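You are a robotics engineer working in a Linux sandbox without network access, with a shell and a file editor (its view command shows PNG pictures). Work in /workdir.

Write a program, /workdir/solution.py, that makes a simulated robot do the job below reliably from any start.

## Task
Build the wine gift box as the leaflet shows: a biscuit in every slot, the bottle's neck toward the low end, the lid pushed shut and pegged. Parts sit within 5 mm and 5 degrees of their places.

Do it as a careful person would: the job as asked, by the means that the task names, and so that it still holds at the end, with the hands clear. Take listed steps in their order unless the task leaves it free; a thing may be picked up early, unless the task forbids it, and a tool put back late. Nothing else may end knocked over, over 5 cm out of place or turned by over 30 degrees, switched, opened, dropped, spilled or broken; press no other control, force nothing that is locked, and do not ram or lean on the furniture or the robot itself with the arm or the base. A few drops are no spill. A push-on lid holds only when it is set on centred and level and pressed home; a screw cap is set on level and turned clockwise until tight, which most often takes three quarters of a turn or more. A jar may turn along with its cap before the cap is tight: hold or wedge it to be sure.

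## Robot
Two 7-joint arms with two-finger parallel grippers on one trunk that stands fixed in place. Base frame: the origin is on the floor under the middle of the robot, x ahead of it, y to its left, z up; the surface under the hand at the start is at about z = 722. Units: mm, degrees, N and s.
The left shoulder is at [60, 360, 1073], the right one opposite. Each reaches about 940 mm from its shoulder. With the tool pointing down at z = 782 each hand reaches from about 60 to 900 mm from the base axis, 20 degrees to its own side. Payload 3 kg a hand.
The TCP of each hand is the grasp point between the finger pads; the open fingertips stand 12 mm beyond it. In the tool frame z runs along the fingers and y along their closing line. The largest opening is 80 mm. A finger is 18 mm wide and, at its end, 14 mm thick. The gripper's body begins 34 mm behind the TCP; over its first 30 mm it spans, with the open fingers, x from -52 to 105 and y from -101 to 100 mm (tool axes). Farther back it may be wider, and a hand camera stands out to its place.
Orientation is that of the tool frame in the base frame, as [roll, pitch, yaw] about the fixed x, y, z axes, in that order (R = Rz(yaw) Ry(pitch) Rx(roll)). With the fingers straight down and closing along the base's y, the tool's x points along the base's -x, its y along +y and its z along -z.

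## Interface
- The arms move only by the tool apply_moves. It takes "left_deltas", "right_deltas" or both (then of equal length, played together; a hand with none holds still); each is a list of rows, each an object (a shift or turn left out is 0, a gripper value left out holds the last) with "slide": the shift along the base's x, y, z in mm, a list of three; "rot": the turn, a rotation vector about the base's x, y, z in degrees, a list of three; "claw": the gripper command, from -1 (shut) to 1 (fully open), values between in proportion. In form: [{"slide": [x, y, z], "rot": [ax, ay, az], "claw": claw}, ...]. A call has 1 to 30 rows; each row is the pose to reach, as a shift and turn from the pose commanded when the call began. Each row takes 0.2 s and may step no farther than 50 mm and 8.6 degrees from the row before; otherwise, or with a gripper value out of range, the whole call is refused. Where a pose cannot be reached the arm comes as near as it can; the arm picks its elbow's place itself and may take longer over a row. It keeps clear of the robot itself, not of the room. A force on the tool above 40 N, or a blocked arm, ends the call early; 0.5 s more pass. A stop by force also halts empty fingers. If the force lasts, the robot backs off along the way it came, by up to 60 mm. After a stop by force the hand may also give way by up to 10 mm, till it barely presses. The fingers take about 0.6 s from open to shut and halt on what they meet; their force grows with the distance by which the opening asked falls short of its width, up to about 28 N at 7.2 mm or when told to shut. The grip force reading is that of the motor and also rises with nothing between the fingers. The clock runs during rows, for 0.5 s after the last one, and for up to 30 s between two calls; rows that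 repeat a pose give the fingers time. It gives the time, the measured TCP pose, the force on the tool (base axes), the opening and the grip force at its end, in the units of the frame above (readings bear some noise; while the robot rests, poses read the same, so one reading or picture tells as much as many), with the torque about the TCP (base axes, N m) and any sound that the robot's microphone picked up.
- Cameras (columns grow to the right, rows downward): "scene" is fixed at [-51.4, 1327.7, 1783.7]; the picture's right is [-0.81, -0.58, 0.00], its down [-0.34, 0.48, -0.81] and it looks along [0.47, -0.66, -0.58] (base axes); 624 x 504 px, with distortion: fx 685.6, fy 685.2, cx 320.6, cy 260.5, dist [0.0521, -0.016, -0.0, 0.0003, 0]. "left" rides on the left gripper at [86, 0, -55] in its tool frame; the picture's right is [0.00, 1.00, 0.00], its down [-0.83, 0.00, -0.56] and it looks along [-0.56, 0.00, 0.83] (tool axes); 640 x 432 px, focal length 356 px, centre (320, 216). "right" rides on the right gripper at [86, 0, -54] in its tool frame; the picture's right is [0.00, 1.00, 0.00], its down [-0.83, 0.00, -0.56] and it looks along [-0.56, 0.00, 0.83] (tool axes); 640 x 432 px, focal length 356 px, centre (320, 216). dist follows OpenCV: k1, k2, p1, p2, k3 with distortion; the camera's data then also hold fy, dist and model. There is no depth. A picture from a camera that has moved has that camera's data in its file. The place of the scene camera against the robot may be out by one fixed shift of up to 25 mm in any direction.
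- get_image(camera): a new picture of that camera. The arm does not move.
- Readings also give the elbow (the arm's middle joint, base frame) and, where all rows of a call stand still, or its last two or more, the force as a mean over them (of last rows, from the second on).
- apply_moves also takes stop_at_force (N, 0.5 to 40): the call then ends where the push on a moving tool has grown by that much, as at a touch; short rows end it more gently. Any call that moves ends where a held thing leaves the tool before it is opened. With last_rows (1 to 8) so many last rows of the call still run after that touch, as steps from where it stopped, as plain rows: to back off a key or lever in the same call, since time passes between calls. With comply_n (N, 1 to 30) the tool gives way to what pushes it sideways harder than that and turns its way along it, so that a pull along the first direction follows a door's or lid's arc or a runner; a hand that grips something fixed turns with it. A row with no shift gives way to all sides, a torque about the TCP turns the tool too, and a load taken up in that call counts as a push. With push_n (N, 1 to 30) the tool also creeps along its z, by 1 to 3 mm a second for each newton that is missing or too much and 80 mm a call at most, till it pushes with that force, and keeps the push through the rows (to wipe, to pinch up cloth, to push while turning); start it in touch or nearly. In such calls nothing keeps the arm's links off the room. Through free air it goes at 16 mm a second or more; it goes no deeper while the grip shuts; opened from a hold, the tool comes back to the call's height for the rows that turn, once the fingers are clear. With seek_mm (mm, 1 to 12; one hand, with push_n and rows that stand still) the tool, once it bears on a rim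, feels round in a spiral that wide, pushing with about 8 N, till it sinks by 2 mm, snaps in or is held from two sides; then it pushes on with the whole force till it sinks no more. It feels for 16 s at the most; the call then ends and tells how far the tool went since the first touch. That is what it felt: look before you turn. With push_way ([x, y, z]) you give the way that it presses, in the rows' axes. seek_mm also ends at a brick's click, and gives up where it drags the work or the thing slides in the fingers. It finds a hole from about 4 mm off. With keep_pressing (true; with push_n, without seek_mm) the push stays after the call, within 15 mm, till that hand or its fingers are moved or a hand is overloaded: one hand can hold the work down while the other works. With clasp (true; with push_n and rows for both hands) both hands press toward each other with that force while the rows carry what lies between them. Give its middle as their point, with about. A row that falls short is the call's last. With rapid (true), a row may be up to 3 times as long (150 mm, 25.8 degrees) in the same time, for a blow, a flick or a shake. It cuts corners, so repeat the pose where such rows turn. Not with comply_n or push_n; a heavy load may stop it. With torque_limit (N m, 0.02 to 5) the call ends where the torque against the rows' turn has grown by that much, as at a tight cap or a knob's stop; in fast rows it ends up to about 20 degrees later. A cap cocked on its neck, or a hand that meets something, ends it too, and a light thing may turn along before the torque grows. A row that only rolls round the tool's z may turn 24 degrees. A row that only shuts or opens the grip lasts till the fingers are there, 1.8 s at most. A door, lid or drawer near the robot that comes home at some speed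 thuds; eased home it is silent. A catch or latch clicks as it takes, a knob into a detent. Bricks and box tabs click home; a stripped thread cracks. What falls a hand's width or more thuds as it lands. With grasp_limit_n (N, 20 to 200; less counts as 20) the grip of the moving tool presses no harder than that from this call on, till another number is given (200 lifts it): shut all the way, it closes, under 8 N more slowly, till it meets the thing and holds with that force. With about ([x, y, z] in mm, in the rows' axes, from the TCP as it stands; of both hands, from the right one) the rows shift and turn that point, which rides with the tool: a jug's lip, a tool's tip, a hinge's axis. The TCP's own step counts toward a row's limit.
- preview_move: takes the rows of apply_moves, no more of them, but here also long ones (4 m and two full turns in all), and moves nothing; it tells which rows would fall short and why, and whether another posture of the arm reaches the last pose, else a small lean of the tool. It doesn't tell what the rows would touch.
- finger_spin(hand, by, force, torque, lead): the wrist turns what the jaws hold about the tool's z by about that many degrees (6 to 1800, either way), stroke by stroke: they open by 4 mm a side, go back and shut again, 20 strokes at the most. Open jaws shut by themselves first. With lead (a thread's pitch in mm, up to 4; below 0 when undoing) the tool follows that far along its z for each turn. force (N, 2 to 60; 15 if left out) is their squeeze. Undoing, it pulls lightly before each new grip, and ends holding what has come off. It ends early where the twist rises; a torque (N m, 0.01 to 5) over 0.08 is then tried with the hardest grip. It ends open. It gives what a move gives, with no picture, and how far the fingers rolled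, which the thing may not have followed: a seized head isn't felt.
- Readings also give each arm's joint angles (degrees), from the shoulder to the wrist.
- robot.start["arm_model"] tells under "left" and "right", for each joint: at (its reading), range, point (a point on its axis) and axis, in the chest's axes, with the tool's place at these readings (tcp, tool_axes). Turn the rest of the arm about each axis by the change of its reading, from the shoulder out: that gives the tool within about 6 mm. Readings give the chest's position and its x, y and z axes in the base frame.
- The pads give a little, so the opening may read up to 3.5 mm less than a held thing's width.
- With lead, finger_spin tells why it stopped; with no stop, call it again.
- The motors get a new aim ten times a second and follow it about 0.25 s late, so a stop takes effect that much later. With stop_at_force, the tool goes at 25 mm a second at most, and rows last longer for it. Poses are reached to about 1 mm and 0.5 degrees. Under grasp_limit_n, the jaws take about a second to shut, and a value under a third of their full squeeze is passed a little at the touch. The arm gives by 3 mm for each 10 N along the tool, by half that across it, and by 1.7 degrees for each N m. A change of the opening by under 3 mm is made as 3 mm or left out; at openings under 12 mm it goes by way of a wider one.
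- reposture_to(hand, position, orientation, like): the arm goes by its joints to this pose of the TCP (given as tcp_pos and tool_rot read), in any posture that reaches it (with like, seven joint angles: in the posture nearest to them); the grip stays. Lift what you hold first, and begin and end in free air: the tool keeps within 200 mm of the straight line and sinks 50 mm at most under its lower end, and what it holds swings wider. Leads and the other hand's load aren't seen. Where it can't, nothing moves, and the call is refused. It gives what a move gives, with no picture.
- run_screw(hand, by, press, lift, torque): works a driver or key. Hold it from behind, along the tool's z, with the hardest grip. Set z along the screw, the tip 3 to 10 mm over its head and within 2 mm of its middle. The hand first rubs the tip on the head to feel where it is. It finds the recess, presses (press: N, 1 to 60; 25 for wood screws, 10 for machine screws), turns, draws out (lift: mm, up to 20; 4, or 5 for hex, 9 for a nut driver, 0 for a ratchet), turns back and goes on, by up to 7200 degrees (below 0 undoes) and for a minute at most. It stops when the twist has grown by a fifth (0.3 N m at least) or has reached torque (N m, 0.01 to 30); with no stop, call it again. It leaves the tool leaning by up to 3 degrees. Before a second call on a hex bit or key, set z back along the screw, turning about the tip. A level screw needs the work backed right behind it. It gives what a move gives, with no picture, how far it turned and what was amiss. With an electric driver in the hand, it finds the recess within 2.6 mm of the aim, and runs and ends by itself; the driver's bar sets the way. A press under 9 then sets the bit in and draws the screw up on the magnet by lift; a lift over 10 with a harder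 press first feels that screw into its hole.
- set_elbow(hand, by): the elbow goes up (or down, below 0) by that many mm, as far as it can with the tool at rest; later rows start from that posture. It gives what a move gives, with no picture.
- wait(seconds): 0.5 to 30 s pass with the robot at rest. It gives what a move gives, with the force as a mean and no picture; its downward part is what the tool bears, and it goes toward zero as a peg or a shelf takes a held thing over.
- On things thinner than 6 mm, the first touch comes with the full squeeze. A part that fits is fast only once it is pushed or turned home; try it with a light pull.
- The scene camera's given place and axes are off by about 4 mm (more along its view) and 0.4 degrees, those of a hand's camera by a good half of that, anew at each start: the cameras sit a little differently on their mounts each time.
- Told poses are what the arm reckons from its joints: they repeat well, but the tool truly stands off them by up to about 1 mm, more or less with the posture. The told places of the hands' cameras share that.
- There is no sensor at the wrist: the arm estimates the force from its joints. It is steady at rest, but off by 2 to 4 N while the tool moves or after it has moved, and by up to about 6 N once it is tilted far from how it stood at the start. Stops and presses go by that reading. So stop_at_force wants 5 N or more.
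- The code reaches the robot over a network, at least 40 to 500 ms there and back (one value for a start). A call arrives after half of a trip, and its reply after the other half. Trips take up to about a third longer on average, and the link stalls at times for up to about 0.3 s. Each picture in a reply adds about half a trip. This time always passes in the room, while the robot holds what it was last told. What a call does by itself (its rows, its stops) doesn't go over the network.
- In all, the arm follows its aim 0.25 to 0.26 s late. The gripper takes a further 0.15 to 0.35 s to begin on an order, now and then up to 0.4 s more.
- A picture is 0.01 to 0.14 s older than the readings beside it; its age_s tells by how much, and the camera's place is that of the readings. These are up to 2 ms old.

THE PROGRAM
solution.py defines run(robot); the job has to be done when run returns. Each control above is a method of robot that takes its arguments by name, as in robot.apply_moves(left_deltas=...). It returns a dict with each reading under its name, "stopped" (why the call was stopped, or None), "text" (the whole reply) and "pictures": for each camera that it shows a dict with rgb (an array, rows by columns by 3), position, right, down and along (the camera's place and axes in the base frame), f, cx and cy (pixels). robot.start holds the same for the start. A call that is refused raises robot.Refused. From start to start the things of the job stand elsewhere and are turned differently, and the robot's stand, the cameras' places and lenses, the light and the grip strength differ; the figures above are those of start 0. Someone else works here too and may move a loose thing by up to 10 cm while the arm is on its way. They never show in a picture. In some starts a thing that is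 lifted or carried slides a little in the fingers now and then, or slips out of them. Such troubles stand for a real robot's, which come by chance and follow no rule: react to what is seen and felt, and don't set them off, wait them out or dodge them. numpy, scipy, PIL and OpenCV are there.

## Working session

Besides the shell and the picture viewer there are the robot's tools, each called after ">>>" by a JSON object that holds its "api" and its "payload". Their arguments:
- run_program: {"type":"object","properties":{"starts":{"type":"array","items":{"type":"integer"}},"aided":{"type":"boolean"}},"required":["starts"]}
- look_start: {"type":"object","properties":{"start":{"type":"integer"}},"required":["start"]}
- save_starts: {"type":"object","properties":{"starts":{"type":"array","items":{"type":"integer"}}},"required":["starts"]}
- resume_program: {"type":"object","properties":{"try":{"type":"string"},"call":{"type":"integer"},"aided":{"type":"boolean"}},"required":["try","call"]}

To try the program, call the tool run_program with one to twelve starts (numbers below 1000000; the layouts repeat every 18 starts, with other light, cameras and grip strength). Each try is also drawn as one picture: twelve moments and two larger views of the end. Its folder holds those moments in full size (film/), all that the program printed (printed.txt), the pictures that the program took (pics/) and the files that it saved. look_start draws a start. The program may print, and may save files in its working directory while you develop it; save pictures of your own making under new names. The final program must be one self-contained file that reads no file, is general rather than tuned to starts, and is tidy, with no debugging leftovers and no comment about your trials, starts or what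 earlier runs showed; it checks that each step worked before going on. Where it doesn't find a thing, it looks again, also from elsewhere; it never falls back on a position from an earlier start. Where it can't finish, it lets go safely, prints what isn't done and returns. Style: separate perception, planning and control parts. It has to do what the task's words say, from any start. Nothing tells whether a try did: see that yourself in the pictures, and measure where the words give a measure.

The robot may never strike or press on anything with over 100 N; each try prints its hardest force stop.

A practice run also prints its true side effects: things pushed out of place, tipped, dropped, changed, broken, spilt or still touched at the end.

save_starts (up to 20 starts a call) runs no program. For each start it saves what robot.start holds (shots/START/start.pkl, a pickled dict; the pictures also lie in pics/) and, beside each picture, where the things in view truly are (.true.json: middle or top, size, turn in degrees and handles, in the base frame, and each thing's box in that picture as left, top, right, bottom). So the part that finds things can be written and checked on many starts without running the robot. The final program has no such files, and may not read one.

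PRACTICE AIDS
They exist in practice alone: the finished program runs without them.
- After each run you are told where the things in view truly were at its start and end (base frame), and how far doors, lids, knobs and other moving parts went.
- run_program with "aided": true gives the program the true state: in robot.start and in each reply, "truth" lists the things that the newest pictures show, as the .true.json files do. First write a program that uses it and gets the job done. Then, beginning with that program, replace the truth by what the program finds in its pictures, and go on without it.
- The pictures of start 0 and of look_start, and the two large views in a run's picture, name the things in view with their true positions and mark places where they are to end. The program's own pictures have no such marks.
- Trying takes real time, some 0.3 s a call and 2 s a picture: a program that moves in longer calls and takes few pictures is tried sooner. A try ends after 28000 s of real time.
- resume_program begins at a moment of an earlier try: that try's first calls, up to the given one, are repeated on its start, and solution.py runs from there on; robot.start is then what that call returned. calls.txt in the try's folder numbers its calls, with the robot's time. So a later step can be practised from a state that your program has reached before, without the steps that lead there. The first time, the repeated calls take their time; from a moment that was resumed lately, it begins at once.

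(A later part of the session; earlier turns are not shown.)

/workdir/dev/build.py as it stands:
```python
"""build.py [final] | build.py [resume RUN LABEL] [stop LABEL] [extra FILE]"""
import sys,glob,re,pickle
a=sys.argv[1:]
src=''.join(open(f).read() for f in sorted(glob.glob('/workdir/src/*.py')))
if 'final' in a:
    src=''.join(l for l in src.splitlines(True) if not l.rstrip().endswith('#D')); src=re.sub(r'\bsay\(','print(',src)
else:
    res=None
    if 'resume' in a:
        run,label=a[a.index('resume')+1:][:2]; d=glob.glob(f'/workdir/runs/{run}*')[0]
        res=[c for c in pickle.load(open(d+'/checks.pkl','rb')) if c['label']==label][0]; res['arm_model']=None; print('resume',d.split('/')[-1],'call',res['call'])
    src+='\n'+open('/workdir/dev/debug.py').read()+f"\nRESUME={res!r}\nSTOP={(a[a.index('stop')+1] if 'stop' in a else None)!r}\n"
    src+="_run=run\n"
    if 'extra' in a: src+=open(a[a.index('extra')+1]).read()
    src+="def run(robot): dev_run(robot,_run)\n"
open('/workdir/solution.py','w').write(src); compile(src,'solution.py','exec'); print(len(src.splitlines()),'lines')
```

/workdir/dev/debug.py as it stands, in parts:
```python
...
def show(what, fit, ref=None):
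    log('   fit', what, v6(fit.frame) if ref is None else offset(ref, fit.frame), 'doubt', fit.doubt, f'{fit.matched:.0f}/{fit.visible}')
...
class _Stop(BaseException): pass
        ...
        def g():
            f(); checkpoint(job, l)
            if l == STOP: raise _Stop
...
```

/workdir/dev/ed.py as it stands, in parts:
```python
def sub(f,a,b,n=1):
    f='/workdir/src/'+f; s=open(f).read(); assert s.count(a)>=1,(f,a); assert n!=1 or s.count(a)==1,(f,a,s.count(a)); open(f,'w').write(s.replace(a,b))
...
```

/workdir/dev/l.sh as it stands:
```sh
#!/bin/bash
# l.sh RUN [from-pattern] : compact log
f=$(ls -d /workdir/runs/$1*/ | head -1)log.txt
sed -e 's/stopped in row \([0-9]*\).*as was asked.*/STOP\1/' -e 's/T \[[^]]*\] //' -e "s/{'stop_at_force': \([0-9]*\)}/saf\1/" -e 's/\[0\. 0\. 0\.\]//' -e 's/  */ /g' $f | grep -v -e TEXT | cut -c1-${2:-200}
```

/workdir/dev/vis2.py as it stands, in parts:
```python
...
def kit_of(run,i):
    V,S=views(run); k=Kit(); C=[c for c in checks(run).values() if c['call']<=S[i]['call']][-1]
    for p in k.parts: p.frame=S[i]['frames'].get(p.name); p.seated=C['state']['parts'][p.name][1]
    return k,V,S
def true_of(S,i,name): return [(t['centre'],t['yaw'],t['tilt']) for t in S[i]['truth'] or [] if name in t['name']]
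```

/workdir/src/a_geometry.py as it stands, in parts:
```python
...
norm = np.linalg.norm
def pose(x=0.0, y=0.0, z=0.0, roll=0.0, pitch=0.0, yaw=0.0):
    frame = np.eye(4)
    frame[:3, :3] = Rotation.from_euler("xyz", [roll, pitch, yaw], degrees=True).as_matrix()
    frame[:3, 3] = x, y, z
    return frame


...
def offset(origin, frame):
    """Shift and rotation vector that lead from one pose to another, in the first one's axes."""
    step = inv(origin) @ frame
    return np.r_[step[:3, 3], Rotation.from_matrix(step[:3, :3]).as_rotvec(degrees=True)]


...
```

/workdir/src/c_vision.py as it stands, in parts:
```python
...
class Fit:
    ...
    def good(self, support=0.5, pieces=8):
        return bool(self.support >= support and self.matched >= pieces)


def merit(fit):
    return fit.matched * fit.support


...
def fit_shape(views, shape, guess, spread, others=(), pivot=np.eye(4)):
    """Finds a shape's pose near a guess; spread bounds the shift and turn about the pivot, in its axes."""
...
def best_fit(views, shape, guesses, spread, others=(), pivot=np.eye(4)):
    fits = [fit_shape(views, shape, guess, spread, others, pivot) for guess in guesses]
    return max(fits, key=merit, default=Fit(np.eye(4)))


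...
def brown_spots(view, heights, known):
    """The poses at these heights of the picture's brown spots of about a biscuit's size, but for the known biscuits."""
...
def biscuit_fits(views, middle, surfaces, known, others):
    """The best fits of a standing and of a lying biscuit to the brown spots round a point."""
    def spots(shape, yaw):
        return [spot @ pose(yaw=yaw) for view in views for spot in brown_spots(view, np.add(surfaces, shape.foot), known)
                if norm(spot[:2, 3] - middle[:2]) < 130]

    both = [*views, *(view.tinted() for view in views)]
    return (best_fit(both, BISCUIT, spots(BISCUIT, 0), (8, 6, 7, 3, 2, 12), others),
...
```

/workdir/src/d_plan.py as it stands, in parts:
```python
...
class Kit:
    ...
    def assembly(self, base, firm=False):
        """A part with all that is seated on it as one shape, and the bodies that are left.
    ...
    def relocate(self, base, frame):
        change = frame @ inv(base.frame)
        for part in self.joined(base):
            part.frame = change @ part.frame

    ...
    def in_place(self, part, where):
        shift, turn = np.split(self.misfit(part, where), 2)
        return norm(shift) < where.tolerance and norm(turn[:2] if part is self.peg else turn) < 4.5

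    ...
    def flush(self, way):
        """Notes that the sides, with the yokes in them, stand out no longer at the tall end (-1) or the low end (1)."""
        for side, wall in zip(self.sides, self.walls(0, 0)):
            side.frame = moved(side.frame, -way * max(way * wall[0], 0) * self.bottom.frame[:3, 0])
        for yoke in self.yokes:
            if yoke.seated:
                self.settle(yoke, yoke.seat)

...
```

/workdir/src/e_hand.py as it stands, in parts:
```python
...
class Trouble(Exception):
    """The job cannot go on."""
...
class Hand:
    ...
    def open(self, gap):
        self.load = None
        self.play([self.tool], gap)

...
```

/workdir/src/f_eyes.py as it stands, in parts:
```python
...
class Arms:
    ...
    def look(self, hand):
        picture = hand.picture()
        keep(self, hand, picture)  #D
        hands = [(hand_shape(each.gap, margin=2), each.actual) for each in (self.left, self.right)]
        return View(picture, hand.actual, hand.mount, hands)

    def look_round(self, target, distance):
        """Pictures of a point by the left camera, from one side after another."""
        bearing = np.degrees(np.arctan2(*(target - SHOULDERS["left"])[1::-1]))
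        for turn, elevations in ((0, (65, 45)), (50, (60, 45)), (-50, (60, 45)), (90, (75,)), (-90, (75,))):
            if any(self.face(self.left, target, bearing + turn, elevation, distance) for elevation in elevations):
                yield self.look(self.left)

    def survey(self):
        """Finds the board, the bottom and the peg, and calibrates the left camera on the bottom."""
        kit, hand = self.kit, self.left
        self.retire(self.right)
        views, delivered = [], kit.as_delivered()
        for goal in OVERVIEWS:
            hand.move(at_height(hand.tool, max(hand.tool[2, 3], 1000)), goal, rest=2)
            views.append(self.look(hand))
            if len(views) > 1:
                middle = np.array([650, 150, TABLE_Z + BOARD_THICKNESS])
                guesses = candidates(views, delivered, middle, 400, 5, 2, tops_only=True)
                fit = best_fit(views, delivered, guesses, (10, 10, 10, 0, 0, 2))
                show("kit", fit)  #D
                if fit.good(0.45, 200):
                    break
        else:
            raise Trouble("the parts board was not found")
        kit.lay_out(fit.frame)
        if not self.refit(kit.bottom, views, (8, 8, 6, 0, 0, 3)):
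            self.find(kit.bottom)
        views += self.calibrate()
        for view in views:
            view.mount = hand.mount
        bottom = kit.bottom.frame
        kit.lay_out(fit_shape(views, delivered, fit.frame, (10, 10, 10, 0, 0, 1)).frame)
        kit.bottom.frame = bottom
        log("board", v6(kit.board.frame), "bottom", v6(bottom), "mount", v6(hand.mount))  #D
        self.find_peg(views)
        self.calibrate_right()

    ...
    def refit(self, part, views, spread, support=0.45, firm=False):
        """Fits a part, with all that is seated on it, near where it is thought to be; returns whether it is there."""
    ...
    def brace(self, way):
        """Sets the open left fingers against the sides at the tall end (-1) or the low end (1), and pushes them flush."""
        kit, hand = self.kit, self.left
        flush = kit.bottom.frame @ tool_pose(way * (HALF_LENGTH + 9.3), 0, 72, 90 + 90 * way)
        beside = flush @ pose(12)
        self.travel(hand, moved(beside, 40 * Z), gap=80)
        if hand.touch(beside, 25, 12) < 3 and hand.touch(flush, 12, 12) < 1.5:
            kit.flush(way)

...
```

```bash
cd /workdir; cat src/g_fitting.py src/h_job.py
```

```text
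# ======================================================================================
# Control: fitting a held part
# ======================================================================================

HOVER, PAST_GATE = 5.0, 5.0
EAR_SLIDE = [(-2.5, 1.7, 6), (0.7, 1.7, 6), (2.5, -1.7, 6), (4, 0.3, 5), (7, 0, 0)]     # depth, shift aside, tilt
DODGES = [(0, 0), *((0.27 * np.sqrt(k) * np.cos(2.4 * k), 0.27 * np.sqrt(k) * np.sin(2.4 * k)) for k in range(24))]


class Insertion:
    """Takes the part in a hand to its place and lowers it in, past each rim or slot, measuring as it goes."""

    def __init__(self, arms, hand, where):
        self.arms, self.kit, self.hand, self.part, self.where = arms, arms.kit, hand, hand.load, where
        self.anchor = None      # the base's pose, as seen from over the place
        self.watched = False    # whether the right camera looks on
        self.sight = None       # that camera's pose in the base's frame
        self.smooth = True      # whether the part went all the way down

    def run(self):
        """Returns whether the part is seen in its place afterwards."""
        if self.where.gates:
            self.approach()
            for gate in self.where.gates:
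                self.pass_gate(gate)
            self.let_go()
        else:
            self.set_down()
        seen = self.see_result()
        for _ in range(2):
            if seen and self.part in self.kit.yokes and self.kit.heights(self.part, self.where).max() > 4:
                self.press_down()
                seen = self.see_result()
        self.arms.retire(self.arms.right)
        return seen and self.smooth and self.kit.in_place(self.part, self.where)

    def tool_at(self, rise, dodge=(0, 0)):
        return self.kit.target(self.part, self.where, rise) @ pose(*dodge) @ inv(self.hand.hold)

    def lowest(self):
        """The height over its place down to which the hand can take the part."""
        points = place(self.tool_at(0), hand_shape(self.part.letting_go).hull())
        return max(self.where.release, 1 - headroom(points, self.kit.bodies(self.part), -1.5))

    def set_down(self):
        """Lowers the part by feel onto a surface."""
        self.arms.travel(self.hand, self.tool_at(self.part.clearance))
        self.hand.touch(self.tool_at(-3), 20, 8)
        self.let_go()

    def let_go(self):
        self.hand.open(self.part.letting_go)
        self.part.frame = self.kit.target(self.part, self.where)
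        self.hand.rise(50 + self.where.release)

    @property
    def blind(self):
        """Whether the held part hides its place from the hand's own camera."""
        return self.hand.load is self.kit.bottle

    def approach(self):
        """Brings the part over its place, which is looked for anew if it has been moved."""
        arms, base = self.arms, self.where.base
        for _ in range(3):
            arms.travel(self.hand, self.tool_at(self.where.gates[0] + self.part.clearance))
            if self.blind or arms.recognise(base, arms.look(self.hand)):
                self.anchor = base.frame
                if self.where.watched:
                    self.post_watch()
                if not self.blind or self.sight is not None:
                    return
            arms.find(base)
        raise Mishap(f"the place of the {self.part.name} is not seen")

    def post_watch(self):
        """Points the right camera at the face of the part."""
        target = self.kit.target(self.part, self.where, self.where.gates[0] / 2 + 10)[:3, 3]
        across = heading(self.hand.tool @ DOWN)
        bearing = min((wrapped(across + turn) for turn in (-90, 90)), key=lambda angle: abs(angle - 55))
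        bearing += np.clip(55 - bearing, -12, 55)
        self.watched = any(self.arms.face(self.arms.right, target, bearing + turn, 24, distance)
                           for distance in (290, 340) for turn in (0, -15))
        self.watch()

    def pass_gate(self, gate):
        """Tries the measured aim and then small dodges round it; from the last gate the part goes on down."""
        for dodge in DODGES:
            self.aim(gate + HOVER, dodge)
            if self.lowest() > gate - PAST_GATE:
                raise Mishap(f"the {self.part.name} has slid too far in the fingers")
            if self.gets_past(gate, dodge) and (gate != self.where.gates[-1] or self.gets_home(dodge)):
                return
        raise Mishap(f"the {self.part.name} does not go in")

    def shift_to(self, goal):
        """Goes up first, or down last and by feel."""
        hand = self.hand
        sinking = hand.tool[2, 3] > goal[2, 3] + 1.5
        level = (hand.tool if sinking else goal)[2, 3]
        hand.move(at_height(hand.tool, level), at_height(goal, level), speed=30, turn=15, rest=1)
        if sinking:
            hand.touch(goal, 25, 8)

    def aim(self, rise, dodge):
        self.shift_to(self.tool_at(rise, dodge))
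        for _ in range(3):
            self.watch()
            miss = difference(self.hand.tool, self.tool_at(rise, dodge))
            log("   miss", miss)  #D
            self.shift_to(self.tool_at(rise, dodge))
            if norm(miss) < 3:
                break

    def gets_past(self, gate, dodge):
        """A part that is caught either stops the hand or turns between the fingers."""
        if self.part in self.kit.yokes and gate < RIM_Z:
            short = self.slide_ears_in(gate, dodge)
        else:
            short = self.hand.touch(self.tool_at(gate - PAST_GATE, dodge), 12, 8)
        at = offset(self.kit.target(self.part, self.where, gate), self.part.frame)  #D
        if short < 2.5 and self.watched:
            self.watch()
        through = short < 2.5 and self.kit.heights(self.part, self.where).max() < gate - 2
        log("   attempt", self.part.name.replace(" ", "_"), gate, int(through), *at.round(2), round(short, 1), *(self.kit.heights(self.part, self.where) - gate).round(1), *np.round(dodge, 2), *np.round([(lambda f, n: f[1] - n[1])(*self.kit.walls(self.where.frame[0, 3], 90))] if self.kit.sides[1].seated else [0], 2))  #D
        return through

    def slide_ears_in(self, gate, dodge):
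        """Dips one edge of a yoke's ears into the grooves and slides it along till the other edge drops in, too."""
        def tool_at(depth, aside, tilt):
            ears = self.kit.target(self.part, self.where, gate - depth) @ pose(dodge[0], dodge[1] + aside, EAR_Z, tilt)
            return ears @ pose(z=-EAR_Z) @ inv(self.hand.hold)

        self.hand.move(tool_at(*EAR_SLIDE[0]), speed=20, turn=12, rest=1)
        *via, goal = (tool_at(*stage) for stage in EAR_SLIDE[1:])
        return self.hand.touch(goal, 4, 13, via)

    def gets_home(self, dodge):
        goal = self.tool_at(self.lowest() or -1.5, np.add(dodge, (0, self.where.snug)))
        short = self.hand.touch(goal, 15, 8)
        log("   short", round(short, 1), "lowest", round(self.lowest(), 1))  #D
        self.smooth = short < 4.5
        return self.smooth or not self.watched

    def press_down(self):
        """Presses the shut fingers on the higher horn of a yoke that has jammed in its grooves."""
        kit, hand = self.kit, self.hand
        horn = 35 * np.sign(np.subtract(*kit.heights(self.part, self.where)))
        goal = kit.target(self.part, self.where) @ tool_pose(horn, 0, LOWEST_IN_BOX)
        goal = min((goal, goal @ pose(yaw=180)), key=lambda tool: norm(difference(hand.tool, tool)))
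        hand.move(at_height(goal, hand.tool[2, 3]), speed=60, gap=0, rest=3)
        hand.touch(goal, 25, 10)
        hand.rise(50 + self.where.release)
        hand.open(self.part.letting_go)

    def see_base(self):
        """Measures what the part is put on; returns the pictures, the right camera's last."""
        arms, base = self.arms, self.where.base
        views = [arms.look(arms.left)]
        self.kit.relocate(base, self.anchor)
        if not self.blind and not arms.refit(base, views, (1.5, 1.5, 0.5, 0, 0, 0.5), 0.6):
            arms.refit(base, views, (5, 5, 1.5, 0, 0, 2), 0.7)
            self.anchor = base.frame
        if self.watched:
            view = arms.look(arms.right)
            if self.sight is not None:
                view.mount = inv(view.tool) @ base.frame @ self.sight
            if (self.sight is not None and arms.register(view, base, 1.2)) or arms.register(view, base, 3.5):
                self.sight = inv(base.frame) @ view.camera
                views.append(view)
        return views

    def watch(self):
        """Measures the held part against its place. Between the pads it may slide and turn, but not move aside."""
        kit, hand, part, base = self.kit, self.hand, self.part, self.where.base
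        views, others, pads = self.see_base(), kit.bodies(part), inv(hand.hold)
        if part in (*kit.ends, *kit.yokes):
            self.arms.refit_sides(views)
        if len(views) == 1:
            fit = fit_shape(views, part.shape, part.frame, (1.5, 0, 1, 0, 0.5, 0), others, pads)
        else:
            turned = [hand.actual @ pose(pitch=pitch) @ hand.hold for pitch in (0, -8, 8, -16, 16)]
            fit = track(views, part.shape, part.frame, (3, 0, 3, 0, 4, 0), turned, (12, 0, 14, 0, 5, 0), others, pads)
        log("   held", offset(hand.actual, fit.frame @ pads), fit.doubt, f"{fit.matched:.0f}/{fit.visible}"); truth(part.name.split()[-1])  #D
        if fit.good(0.4):
            part.frame, hand.hold = fit.frame, inv(hand.actual) @ fit.frame
        fit = fit_shape(views[1:], part.shape, part.frame, (1.5, 1, 1.5, 0, 0, 0), others, inv(hand.hold))
        if fit.good(0.6):
            aside = offset(hand.actual, fit.frame @ inv(hand.hold))[1]
            log("   aside", round(aside, 2), fit.doubt[1].round(2))  #D
            kit.relocate(base, moved(base.frame, -aside * hand.actual[:3, 1]))

    def see_result(self):
        """Measures where the part has come to rest; returns whether it is seen there."""
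        kit, part = self.kit, self.part
        views = self.see_base() if self.where.gates else [self.arms.look(self.hand)]
        goal = kit.target(part, self.where)
        spread = np.array([4, 3, 4, 2, 2, 2 * (part is not kit.peg)])
        jammed = [goal @ pose(z=9, pitch=pitch) for pitch in (-5, 0, 5) if part in kit.yokes]
        fit = track(views, part.shape, goal, 0.4 * spread, [goal, *jammed], 1.5 * spread, kit.bodies(part))
        show("seated " + part.name, fit, goal); truth(part.name.split()[-1])  #D
        part.frame = fit.frame if fit.good(0.4, 6) else goal
        return fit.good(0.4, 6)


class LidFeed:
    """Feeds the lid in the right hand into the sides' grooves, while the left hand backs the sides."""

    def __init__(self, arms, hand, where):
        self.arms, self.kit, self.hand, self.where = arms, arms.kit, hand, where

    def lid_at(self, depth, dodge=(0, 0)):
        """The lid's pose with its front edge this far past the sides' ends."""
        far, near = self.kit.walls(HALF_LENGTH, GROOVE_Z[0])
        x = max(far[0], near[0]) + LID_HALF_LENGTH - depth
        return self.kit.bottom.frame @ pose(x, (far[1] + near[1]) / 2 + dodge[0], GROOVE_Z[0] + 0.6 + dodge[1])

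    def run(self):
        """Returns whether the lid is seen in its grooves afterwards."""
        arms, hand, lid = self.arms, self.hand, self.kit.lid
        arms.travel(hand, self.lid_at(-20) @ inv(hand.hold))
        for _ in range(4):
            self.aim()
            arms.brace(-1)
            fed = any(self.enter(dodge) for dodge in DODGES[:9]) and self.slide(LID_STARTED) < 18
            if not fed:
                self.slide(-8)
            arms.unbrace()
            if fed:
                arms.retire(arms.left)
                hand.open(lid.opening)
                hand.rise(50)
                arms.retire(hand)
                arms.see_lid()
                return self.kit.in_place(lid, self.where)
        self.slide(-30)
        raise Mishap("the lid does not go into its grooves")

    def aim(self):
        hand = self.hand
        for _ in range(3):
            self.arms.see_lid()
            hand.hold = inv(hand.actual) @ self.kit.lid.frame
            goal = self.lid_at(-8) @ inv(hand.hold)
            miss = difference(hand.tool, goal)
            log("   miss", miss)  #D
            hand.move(goal, speed=20, turn=5, rest=2)
            if norm(miss) < 2.5:
                break

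    def enter(self, dodge):
        """One try at the mouth of the grooves; the lid is drawn back if it meets anything."""
        hand, front = self.hand, -LID_HALF_LENGTH * X
        outward = self.kit.bottom.frame[:3, 0]
        hand.steer(place(hand.hold, front), place(self.lid_at(-2, dodge), front))
        outside = hand.tool
        log("   lid attempt", place(inv(self.lid_at(0)) @ self.kit.lid.frame, front) - front, offset(self.lid_at(0), self.kit.lid.frame)[3:])  #D
        if hand.touch(moved(outside, -14 * outward), 10, 8) < 3:
            return True
        hand.move(moved(outside, 3 * outward), speed=30, rest=2)
        return False

    def slide(self, depth):
        """Slides the lid bit by bit, giving way to the grooves each time; returns how far it stays from this depth."""
        hand, lid = self.hand, self.kit.lid
        for _ in range(8):
            rest = offset(lid.frame, self.lid_at(depth))[0]
            if abs(rest) < 3:
                break
            hand.touch(moved(hand.eased, np.clip(rest, -27, 27) * self.kit.bottom.frame[:3, 0]), 25, 12)
        return abs(offset(lid.frame, self.lid_at(depth))[0])


# ======================================================================================
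# Control: the job
# ======================================================================================

class Job(Arms):
    def choose_grip(self, hand, part, places):
        """The best grip that is clear and in reach both here and at one of the places, and that place."""
        for where, frame, grip in islice(self.kit.grips(hand.name, part, places), 40):
            taking, leaving = frame @ grip, self.kit.target(part, where, where.release) @ grip
            above = [moved(tool, 100 * Z) for tool in (taking, leaving)]
            if hand.reaches([*crossing(hand.tool, above[0])[1:], taking, *crossing(*above), leaving]):
                part.frame = frame
                return grip, where
        raise Mishap(f"there is no way to take the {part.name}")

    def line_up(self, hand, part, grip):
        """Measures a part from just above its grip; returns whether it is there."""
        for _ in range(3):
            guess = part.frame
            self.travel(hand, moved(guess @ grip, 35 * Z), gap=part.opening)
            view = self.look(hand)
            hand.mount = view.mount = centred_on_fingers(view, hand.gap)
            spread = (5, 5, 1.5, 0, 0, 0 if part.shape is PEG else 3)
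            if not (self.refit(part, [view], spread) or self.refit(part, [view.tinted()], spread, 0.6)):
                return False
            if norm(offset(guess, part.frame)) < 3.5:
                break
        return True

    def grasp(self, hand, part, grip):
        """Shuts the fingers on a part; returns whether they hold it."""
        goal = part.frame @ grip
        hand.move(moved(goal, 16 * Z), speed=80)
        there = hand.touch(goal, 25, 12) < 2
        if there and part.fallen:
            hand.touch(moved(goal, -3 * Z), 10, 8)
            hand.move(at_height(hand.tool, hand.actual[2, 3]), speed=20, rest=1)
        if there and hand.close_on(part, grip):
            return True
        hand.open(part.opening)
        hand.move(moved(goal, 40 * Z), speed=60)
        return False

    def pick(self, hand, part, places):
        """Takes a part up with a grip that suits one of the places; returns that place."""
        self.retire(self.right if hand is self.left else self.left)
        grip, where = self.choose_grip(hand, part, places)
        log("grip", part.name, v6(part.frame @ grip @ DOWN), v6(where.base.frame @ where.frame @ grip @ DOWN))  #D
        if not (self.line_up(hand, part, grip) and self.grasp(hand, part, grip)):
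            raise Mishap(f"the {part.name} is not where it was thought to be")
        part.seated = False
        hand.rise(25, speed=45)
        return where

    def stand_up(self, hand, part):
        """Stands a fallen part on top of a side, from where it can be taken as usual."""
        Insertion(self, hand, self.pick(hand, part, self.kit.perches(part))).set_down()
        part.frame = part.frame @ part.stance.upright
        self.find(part)

    def empty(self, hand):
        """Sets down what a hand still holds, and lifts it clear."""
        if hand.load:
            Insertion(self, hand, self.kit.shelf(hand.load, hand.taken_from)).set_down()
        else:
            hand.rise(30)

    def put(self, part, where, hand=None, fitting=Insertion):
        """Takes a part to a place. After a mishap it is looked for, and taken again from where it has come to be."""
        kit, hand = self.kit, hand or self.left
        resting = part.frame
        for attempt in range(6):
            try:
                if attempt:
                    self.empty(hand)
                    if part in kit.biscuits:
                        self.pull_bottom()
                    self.find(part, [resting, kit.target(part, where)])
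                    resting = part.frame
                if part.fallen:
                    self.stand_up(hand, part)
                    resting = part.frame
                if kit.in_place(part, where) or fitting(self, hand, self.pick(hand, part, [where])).run():
                    return kit.settle(part, where)
                say(f"Trying again: the {part.name} is not seen in its place.")
            except Mishap as mishap:
                say(f"Trying again: {mishap}.")
        raise Trouble(f"the {part.name} could not be put in its place")

    def clear_the_way(self):
        """Puts the peg in its holder if it hinders, and sets the near side down where it leaves room for the hand."""
        kit, side = self.kit, self.kit.sides[1]
        if kit.peg_in_the_way():
            self.put(kit.peg, kit.peg_holder)
        self.put(side, kit.shelf(side, side.frame))

    def pull_bottom(self):
        """Draws the loose bottom near with the open fingers behind its far edge."""
        kit, hand, bottom = self.kit, self.left, self.kit.bottom
        hook = tool_pose(-12, HALF_WIDTH + 15, 3, 90, -15)
        for _ in range(3):
            if norm(kit.pull()) < 3:
                return
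            self.travel(hand, moved(bottom.frame @ hook, 40 * Z), gap=80)
            if self.recognise(bottom, self.look(hand)):
                start, pull = bottom.frame @ hook, kit.pull()
                hand.move(moved(start, 15 * Z), speed=80)
                if hand.touch(start, 25, 12) < 3:
                    hand.touch(moved(start, pull + 6.5 * unit(pull)), 20, 15)
                    kit.relocate(bottom, moved(bottom.frame, pull))
                hand.move(moved(hand.tool, -5 * unit(pull)), moved(hand.tool, 50 * Z - 5 * unit(pull)), speed=80)
            self.face(hand, bottom.frame[:3, 3], 0, 60, 200)
            if not self.recognise(bottom, self.look(hand)):
                self.find(bottom)

    def square_sides(self):
        """Pushes sides that have crept along the box back flush with the bottom; returns whether any had."""
        crept = np.array([wall[0] for wall in self.kit.walls(0, 0)])
        log("   crept", crept)  #D
        ways = [way for way in (-1, 1) if (way * crept).max() > 3]
        for way in ways:
            self.brace(way)
            self.unbrace()
        return bool(ways)

    def fill(self, part):
        """Puts a part between the sides."""
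        self.square_sides()
        self.put(part, part.seat)

    def shut_lid(self):
        """Takes the started lid by its handle with the left hand, which reaches farther, and pushes it home."""
        kit, hand, lid = self.kit, self.left, self.kit.lid
        for attempt in range(5):
            out = kit.misfit(lid, lid.seat)[0]
            if abs(out) < 0.6 + 0.25 * attempt:
                return kit.settle(lid, lid.seat)
            grips = (leaned(tool_pose(22, 0, 21, 180), lean) for lean in (0, 12, 25))
            grip = next((one for one in grips if hand.reaches(self.path(hand, hand.tool, lid.frame @ one))), None)
            if grip is None:
                break
            self.travel(hand, moved(lid.frame @ grip, 35 * Z), gap=lid.opening)
            if self.grasp(hand, lid, grip):
                with suppress(Mishap):
                    hand.touch(moved(hand.tool, -out * kit.bottom.frame[:3, 0]), 25, 12)
                hand.open(lid.opening)
                hand.rise(40)
            self.see_shut_lid()
            if attempt == 0 and self.square_sides():
                self.see_shut_lid()
        raise Trouble("the lid does not shut")

    def steps(self):
        kit = self.kit
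        return [("survey", self.survey), ("clear", self.clear_the_way), ("pull", self.pull_bottom),
                *((part.name, partial(self.put, part, part.seat)) for part in (*kit.biscuits, *kit.sides)),
                *((part.name, partial(self.fill, part)) for part in (*kit.ends, *kit.yokes, kit.bottle)),
                ("start lid", partial(self.put, kit.lid, kit.lid_started, self.right, LidFeed)),
                ("shut lid", self.shut_lid), ("peg", partial(self.put, kit.peg, kit.peg.seat))]

    def perform(self, step):
        """Does a step, anew if a hand is stopped on the way."""
        for _ in range(2):
            try:
                return step()
            except Mishap as mishap:
                say(f"Trying again: {mishap}.")
                self.stand_clear()
        step()

    def stand_clear(self):
        for hand in (self.left, self.right):
            with suppress(Trouble, hand.robot.Refused):
                if hand.load:
                    self.empty(hand)
                self.retire(hand)


def run(robot):
    job = Job(robot)
    steps = job.steps()
    try:
        while steps:
            job.perform(steps[0][1])
            del steps[0]
        say("The box is built.")
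    except (Trouble, robot.Refused) as trouble:
        say(f"Stopped: {trouble}. Not done: {', '.join(name for name, _ in steps)}.")
    job.stand_clear()
```

```bash
cd /workdir; cat dev/debug.py; cat dev/f.sh; ls runs | tail -12
```

```text
# ---- development harness
import pickle as _pk, time as _time, os as _os
np.set_printoptions(suppress=True, precision=2, linewidth=220)
_S = dict(calls=0, shots=[], quiet=False, t0=_time.time(), checks=[])
import warnings as _w; _w.filterwarnings("ignore", message="Gimbal")
def v6(T): return np.r_[T[:3, 3], Rotation.from_matrix(T[:3, :3]).as_euler('xyz', degrees=True)]
def log(*a):
    with open('log.txt', 'a') as f: print(*a, file=f)
def say(*a):
    log('>>', *a); print(*a)
def trace(h, rows, options):
    r = h.reading; n = h.name; last = rows[-1]
    extra = {k: v for k, v in r.items() if 'sound' in k or 'since' in k}
    log(f"#{_S['calls']} t{r['time']} {n[0]} n{len(rows)}", np.array(last.get('slide', [])), np.array(last.get('rot', [])), rows[0].get('claw', ''), options or '', '->', np.array(r[n + '_tcp_pos']), 'lag', difference(h.tool, h.actual)[:3].round(1), np.array(r[n + '_tool_rot']),
        'F', np.array(r[n + '_wrist_force']), 'T', np.array(r[n + '_torque']), 'gap', r[n + '_finger_gap'], r[n + '_finger_force'], 'q4,7', r[n + '_joint angles'][3], r[n + '_joint angles'][6], r['stopped'] or '', extra or '')
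    if r['stopped'] or 'seek_mm' in options: log('   TEXT', ' | '.join(l for l in r['text'].splitlines() if not l.startswith(('left_', 'right_', 'chest', 'time'))))
def keep(arms, h, picture):
    log(f"#{_S['calls']} picture {len(_S['shots'])}", h.name)
    _S['shots'].append(dict(picture=picture, tool=h.actual, cmd=h.tool, mount=h.mount, gap=h.gap, hands=[(x.gap,x.actual) for x in (arms.left,arms.right)], frames={p.name:p.frame for p in arms.kit.parts}, hand=h.name, call=_S['calls'], truth=_S.get('truth')))
def truth(*names):
    T = [t for t in _S.get('truth') or [] if any(n in t['name'] or (n.isdigit() and 'biscuit' in t['name']) for n in names)]
    if T: log('   truth', *[(*[int(c) for c in t['centre']], int(t['yaw']), t['tilt']) for t in T])
def show(what, fit, ref=None):
    log('   fit', what, v6(fit.frame) if ref is None else offset(ref, fit.frame), 'doubt', fit.doubt, f'{fit.matched:.0f}/{fit.visible}')
class _Counted:
    def __init__(s, robot): s._r = robot
    def __getattr__(s, k):
        v = getattr(s._r, k)
        if k in ('start', 'Refused') or not callable(v): return v
        def call(*a, **kw):
            _S['calls'] += 1
            r = v(*a, **kw)
            if k == 'preview_move' and 'short' in r['text']: log('   preview', r['text'][:130])
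            if k == 'get_image':
                _S['truth'] = r.get('truth')
                if len(_S['shots']) == 0: log('keys', list(r))
            return r
        return call
def checkpoint(job, label):
    _S['checks'].append(dict(label=label, call=_S['calls'], state=job_state(job)))
    _pk.dump(_S['checks'], open('checks.pkl', 'wb')); log(f"== {label} at call {_S['calls']} t={job.left.reading['time']} real {_time.time() - _S['t0']:.0f}")
def job_state(job):
    return dict(mounts={h.name: h.mount.tolist() for h in (job.left, job.right)}, parts={p.name: (None if p.frame is None else p.frame.tolist(), p.seated) for p in job.kit.parts})
def restore(job, state):
    for h in (job.left, job.right): h.mount = np.array(state['mounts'][h.name])
    for p in job.kit.parts:
        if p.name in state['parts']:
            f, p.seated = state['parts'][p.name]; p.frame = None if f is None else np.array(f)
class _Stop(BaseException): pass
_steps = Job.steps
def _dev_steps(job):
    st = [(l.replace(' ', '_'), f) for l, f in _steps(job)]
    if RESUME:
        restore(job, RESUME['state']); st = st[[s[0] for s in st].index(RESUME['label']) + 1:]
    def wrap(l, f):
        def g():
            f(); checkpoint(job, l)
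            if l == STOP: raise _Stop
        return g
    return [(l, wrap(l, f)) for l, f in st]
Job.steps = _dev_steps
def dev_run(robot, body):
    if RESUME:
        _S['calls'] = RESUME['call']
        r = robot.wait(seconds=0.5); st = dict(r); st['arm_model'] = RESUME['arm_model']
        st['pictures'] = {n: robot.get_image(camera=n)['pictures'][n] for n in ('left', 'right')}
        _S['calls'] += 3
    c = _Counted(robot)
    if RESUME: c.start = st
    try: body(c)
    except _Stop: pass
    except Exception:
        import traceback; say(traceback.format_exc()[-900:])
    finally:
        _pk.dump(_S['shots'], open('shots.pkl', 'wb')); print('real', round(_time.time() - _S['t0']), 'calls', _S['calls'], 'pictures', len(_S['shots']))
#!/bin/bash
# f.sh RUN PATTERN N : compact log from a pattern on
bash /workdir/dev/l.sh $1 400 | sed -n "/$2/,\$p" | grep -e DROP -e '>>' -e '^grip' -e '^ fit' -e '^==' -e STOP -e ' -1.0 ->' -e attempt -e 'held' -e short -e picture -e crept ${4:+-e "$4"} | grep -v -e 'fit register' ${5:+-e "$5"} | sed -e 's/ doubt \[[^]]*\]//; s/ q4,7.*STOP/ STOP/; s/ q4,7.*//; s/ lag \[[^]]*\]//; s/\(\.[0-9]\)[0-9]*/\1/g; s/\[ /[/g; s/-*0\. /0 /g; s/Trying again: //; s/^#[0-9]* picture \([0-9]*\) left/p\1/; s/^#[0-9]* picture \([0-9]*\) right/r\1/' | awk '/^[pr][0-9]+$/{printf "%s ",$0;next}{print}' | cut -c1-135 | head -$3
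029_start59
029_start60
029_start61
030_start62
030_start63
030_start64
030_start65
030_start66
030_start67
030_start68
030_start69
030_start70
```

View /workdir/start0/pics/000_scene.png

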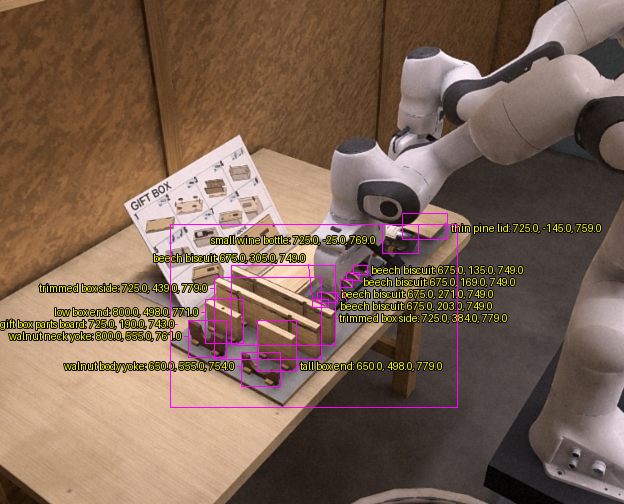

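```bash
cd /workdir; cp -r src old/src_ctx8; cat dev/vis2.py; cat dev/ed.py; grep -n "picture\|^==" runs/030_start69/log.txt | sed -n '/== bottle/,$p' | awk '{printf "%s ", $0}' | cut -c1-1500
```

```text
"""all sources + a Kit rebuilt from a stored picture"""
import sys,pickle,glob,time
for f in sorted(glob.glob('/workdir/src/*.py')): exec(compile(open(f).read(),f,'exec'))
_t=open('/workdir/dev/vis.py').read(); exec(_t[_t.index('np.set_print'):])
def show(what,fit,ref=None): print('  fit',what,v6(fit.frame),f'{fit.matched:.0f}/{fit.visible}')
def truth(*a): pass
def kit_of(run,i):
    V,S=views(run); k=Kit(); C=[c for c in checks(run).values() if c['call']<=S[i]['call']][-1]
    for p in k.parts: p.frame=S[i]['frames'].get(p.name); p.seated=C['state']['parts'][p.name][1]
    return k,V,S
def true_of(S,i,name): return [(t['centre'],t['yaw'],t['tilt']) for t in S[i]['truth'] or [] if name in t['name']]
def sub(f,a,b,n=1):
    f='/workdir/src/'+f; s=open(f).read(); assert s.count(a)>=1,(f,a); assert n!=1 or s.count(a)==1,(f,a,s.count(a)); open(f,'w').write(s.replace(a,b))
def between(f,a,b,new):
    f='/workdir/src/'+f; s=open(f).read(); assert s.count(a)==1,(f,a,s.count(a)); i=s.index(a); j=s.index(b,i) if b else len(s); open(f,'w').write(s[:i]+new+s[j:])
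970:== bottle at call 490 t=917.6 real 1379 974:#494 picture 140 right 989:#506 picture 141 left 991:#509 picture 142 left 997:#513 picture 143 right 1009:#522 picture 144 left 1011:#524 picture 145 left 1026:#527 picture 146 left 1028:#529 picture 147 left 1091:#571 picture 148 left 1093:#573 picture 149 left 1105:== start_lid at call 573 t=1120.3 real 1773 1116:#585 picture 150 left 1118:#587 picture 151 left 1122:#590 picture 152 left 1124:#593 picture 153 left 1142:#598 picture 154 left 1144:#600 picture 155 left 1148:#603 picture 156 left 1150:#606 picture 157 left 1171:#617 picture 158 left 1173:#619 picture 159 left 1177:#622 picture 160 left 1179:#625 picture 161 left 1191:#627 picture 162 left 1193:#629 picture 163 left 1215:#640 picture 164 left 1217:#642 picture 165 left 1238:#653 picture 166 left 1240:#655 picture 167 left 1252:== shut_lid at call 655 t=1303.9 real 2030 1255:#658 picture 168 left 1269:#669 picture 169 left 1271:#672 picture 170 left 1277:#675 picture 171 left 1288:#683 picture 172 left 1296:#686 picture 173 left 1301:#687 picture 174 right 1307:#690 picture 175 left 1312:#691 picture 176 right 1319:#694 picture 177 left 1324:#695 picture 178 right 1333:#698 picture 179 left 1338:#699 picture 180 right 1345:#702 picture 181 left 1350:#703 picture 182 right 1359:#706 picture 183 left 1364:#707 picture 184 right 1371:#710 picture 185 left 1376:#711 picture 186 right 1385:#714 picture 187 left 1390:#715 picture 188 right 1397:#718 picture 189 left 140
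```

```bash
cd /workdir; cat > /tmp/t1.py <<'E'
exec(open('/workdir/dev/vis2.py').read())
for run,idx in (('030_start69',(144,146,148,150,152)),):
  for i in idx:
    k,V,S=kit_of(run,i); vs=V[i:i+2]
    whole,others=k.assembly(k.bottom); g=k.bottom.frame
    t=time.time()
    close=fit_shape(vs,whole,g,(6,5,1.5,0,0,2),others)
    wide=best_fit(vs,whole,[g@pose(x) for x in range(-40,41,20)],(12,5,1.5,0,0,2),others)
    print(i,'close',offset(g,close.frame)[[0,1,5]].round(1),f'{close.matched:.0f}/{close.visible} {close.support:.2f}',round(merit(close)),'wide',offset(g,wide.frame)[[0,1,5]].round(1),f'{wide.matched:.0f}/{wide.visible} {wide.support:.2f}',round(merit(wide)),g[:3,3].round(),true_of(S,i,'bottom'),round(time.time()-t,1))
E
python3 /tmp/t1.py
```

```text
144 close [ 0.1 -0.3 -0. ] 438/542 0.81 354 wide [ 0.1 -0.3 -0. ] 435/542 0.80 349 [779. 189. 752.] [([778.0, 189.0, 743.0], -90.0, 0)] 3.6
146 close [-0.9  0.2  0. ] 421/542 0.78 327 wide [-0.9  0.2  0. ] 421/542 0.78 327 [778. 188. 752.] [([778.0, 189.0, 743.0], -90.0, 0)] 3.6
148 close [ 4.2 -0.6  0.2] 176/285 0.62 108 wide [31.1 -0.5  0.2] 219/310 0.71 154 [778. 189. 752.] [([778.0, 152.0, 743.0], -89.0, 0)] 2.9
150 close [-0.9 -0.3 -0.1] 139/441 0.31 44 wide [37.  -0.3 -0.2] 244/392 0.62 152 [777. 189. 752.] [([778.0, 152.0, 743.0], -89.0, 0)] 3.0
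152 close [ 0.8 -0.  -0.1] 319/539 0.59 188 wide [37.3 -0.2 -0.1] 401/607 0.66 264 [777. 189. 752.] [([778.0, 152.0, 743.0], -89.0, 0)] 3.5
```

```bash
cd /workdir; cat > /tmp/e.py <<'E'
exec(open('/workdir/dev/ed.py').read())
sub('f_eyes.py','''            views.append(self.look(hand))
        if not self.refit(kit.bottom, views, (6, 5, 1.5, 0, 0, 2), firm=True):
''','''            views.append(self.look(hand))
        (whole, others), near = kit.assembly(kit.bottom), (6, 5, 1.5, 0, 0, 2)
        along = [kit.bottom.frame @ pose(x) for x in range(-40, 41, 20)]
        dragged = best_fit(views, whole, along, (12, *near[1:]), others)
        if dragged.good() and merit(dragged) > 1.25 * merit(fit_shape(views, whole, kit.bottom.frame, near, others)):
            show("DRAGGED", dragged, kit.bottom.frame)  #D
            kit.relocate(kit.bottom, dragged.frame)
        if not self.refit(kit.bottom, views, near, firm=True):
''')
sub('f_eyes.py','''        """Sets the open left fingers against the sides at the tall end (-1) or the low end (1), and pushes them flush."""''',
'''        """Pushes the sides flush with the open left fingers, at the tall end (-1) or the low end (1), and stays."""''')
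sub('c_vision.py','''    def spots(shape, yaw):
        return [spot @ pose(yaw=yaw) for view in views for spot in brown_spots(view, np.add(surfaces, shape.foot), known)
                if norm(spot[:2, 3] - middle[:2]) < 130]
''','''    def spots(shape, yaw):
        heights = np.add(surfaces, shape.foot)
        return [spot @ pose(yaw=yaw) for view in views for spot in brown_spots(view, heights, known)
                if norm(spot[:2, 3] - middle[:2]) < 130]
''')
sub('h_job.py','''    def steps(self):
''','''    def inspect(self):
        """Checks that the outer parts of the finished box are still in their places."""
        kit = self.kit
        views = list(islice(self.look_round(kit.lid.frame[:3, 3], 290), 3))
        for part in (*kit.sides, *kit.ends, kit.lid, kit.peg):
            spread = (5, 3, 2, 1, 1, 0 if part is kit.peg else 1)
            if not (self.refit(part, views, spread, 0.3) and kit.in_place(part, part.seat)):
                raise Trouble(f"the {part.name} is not seen in its place on the finished box")

    def steps(self):
''')
sub('h_job.py','''("peg", partial(self.put, kit.peg, kit.peg.seat))]''','''("peg", partial(self.put, kit.peg, kit.peg.seat)),
                ("last check", self.inspect)]''')
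E
python3 /tmp/e.py && python3 dev/build.py
```

```text
2002 lines
```

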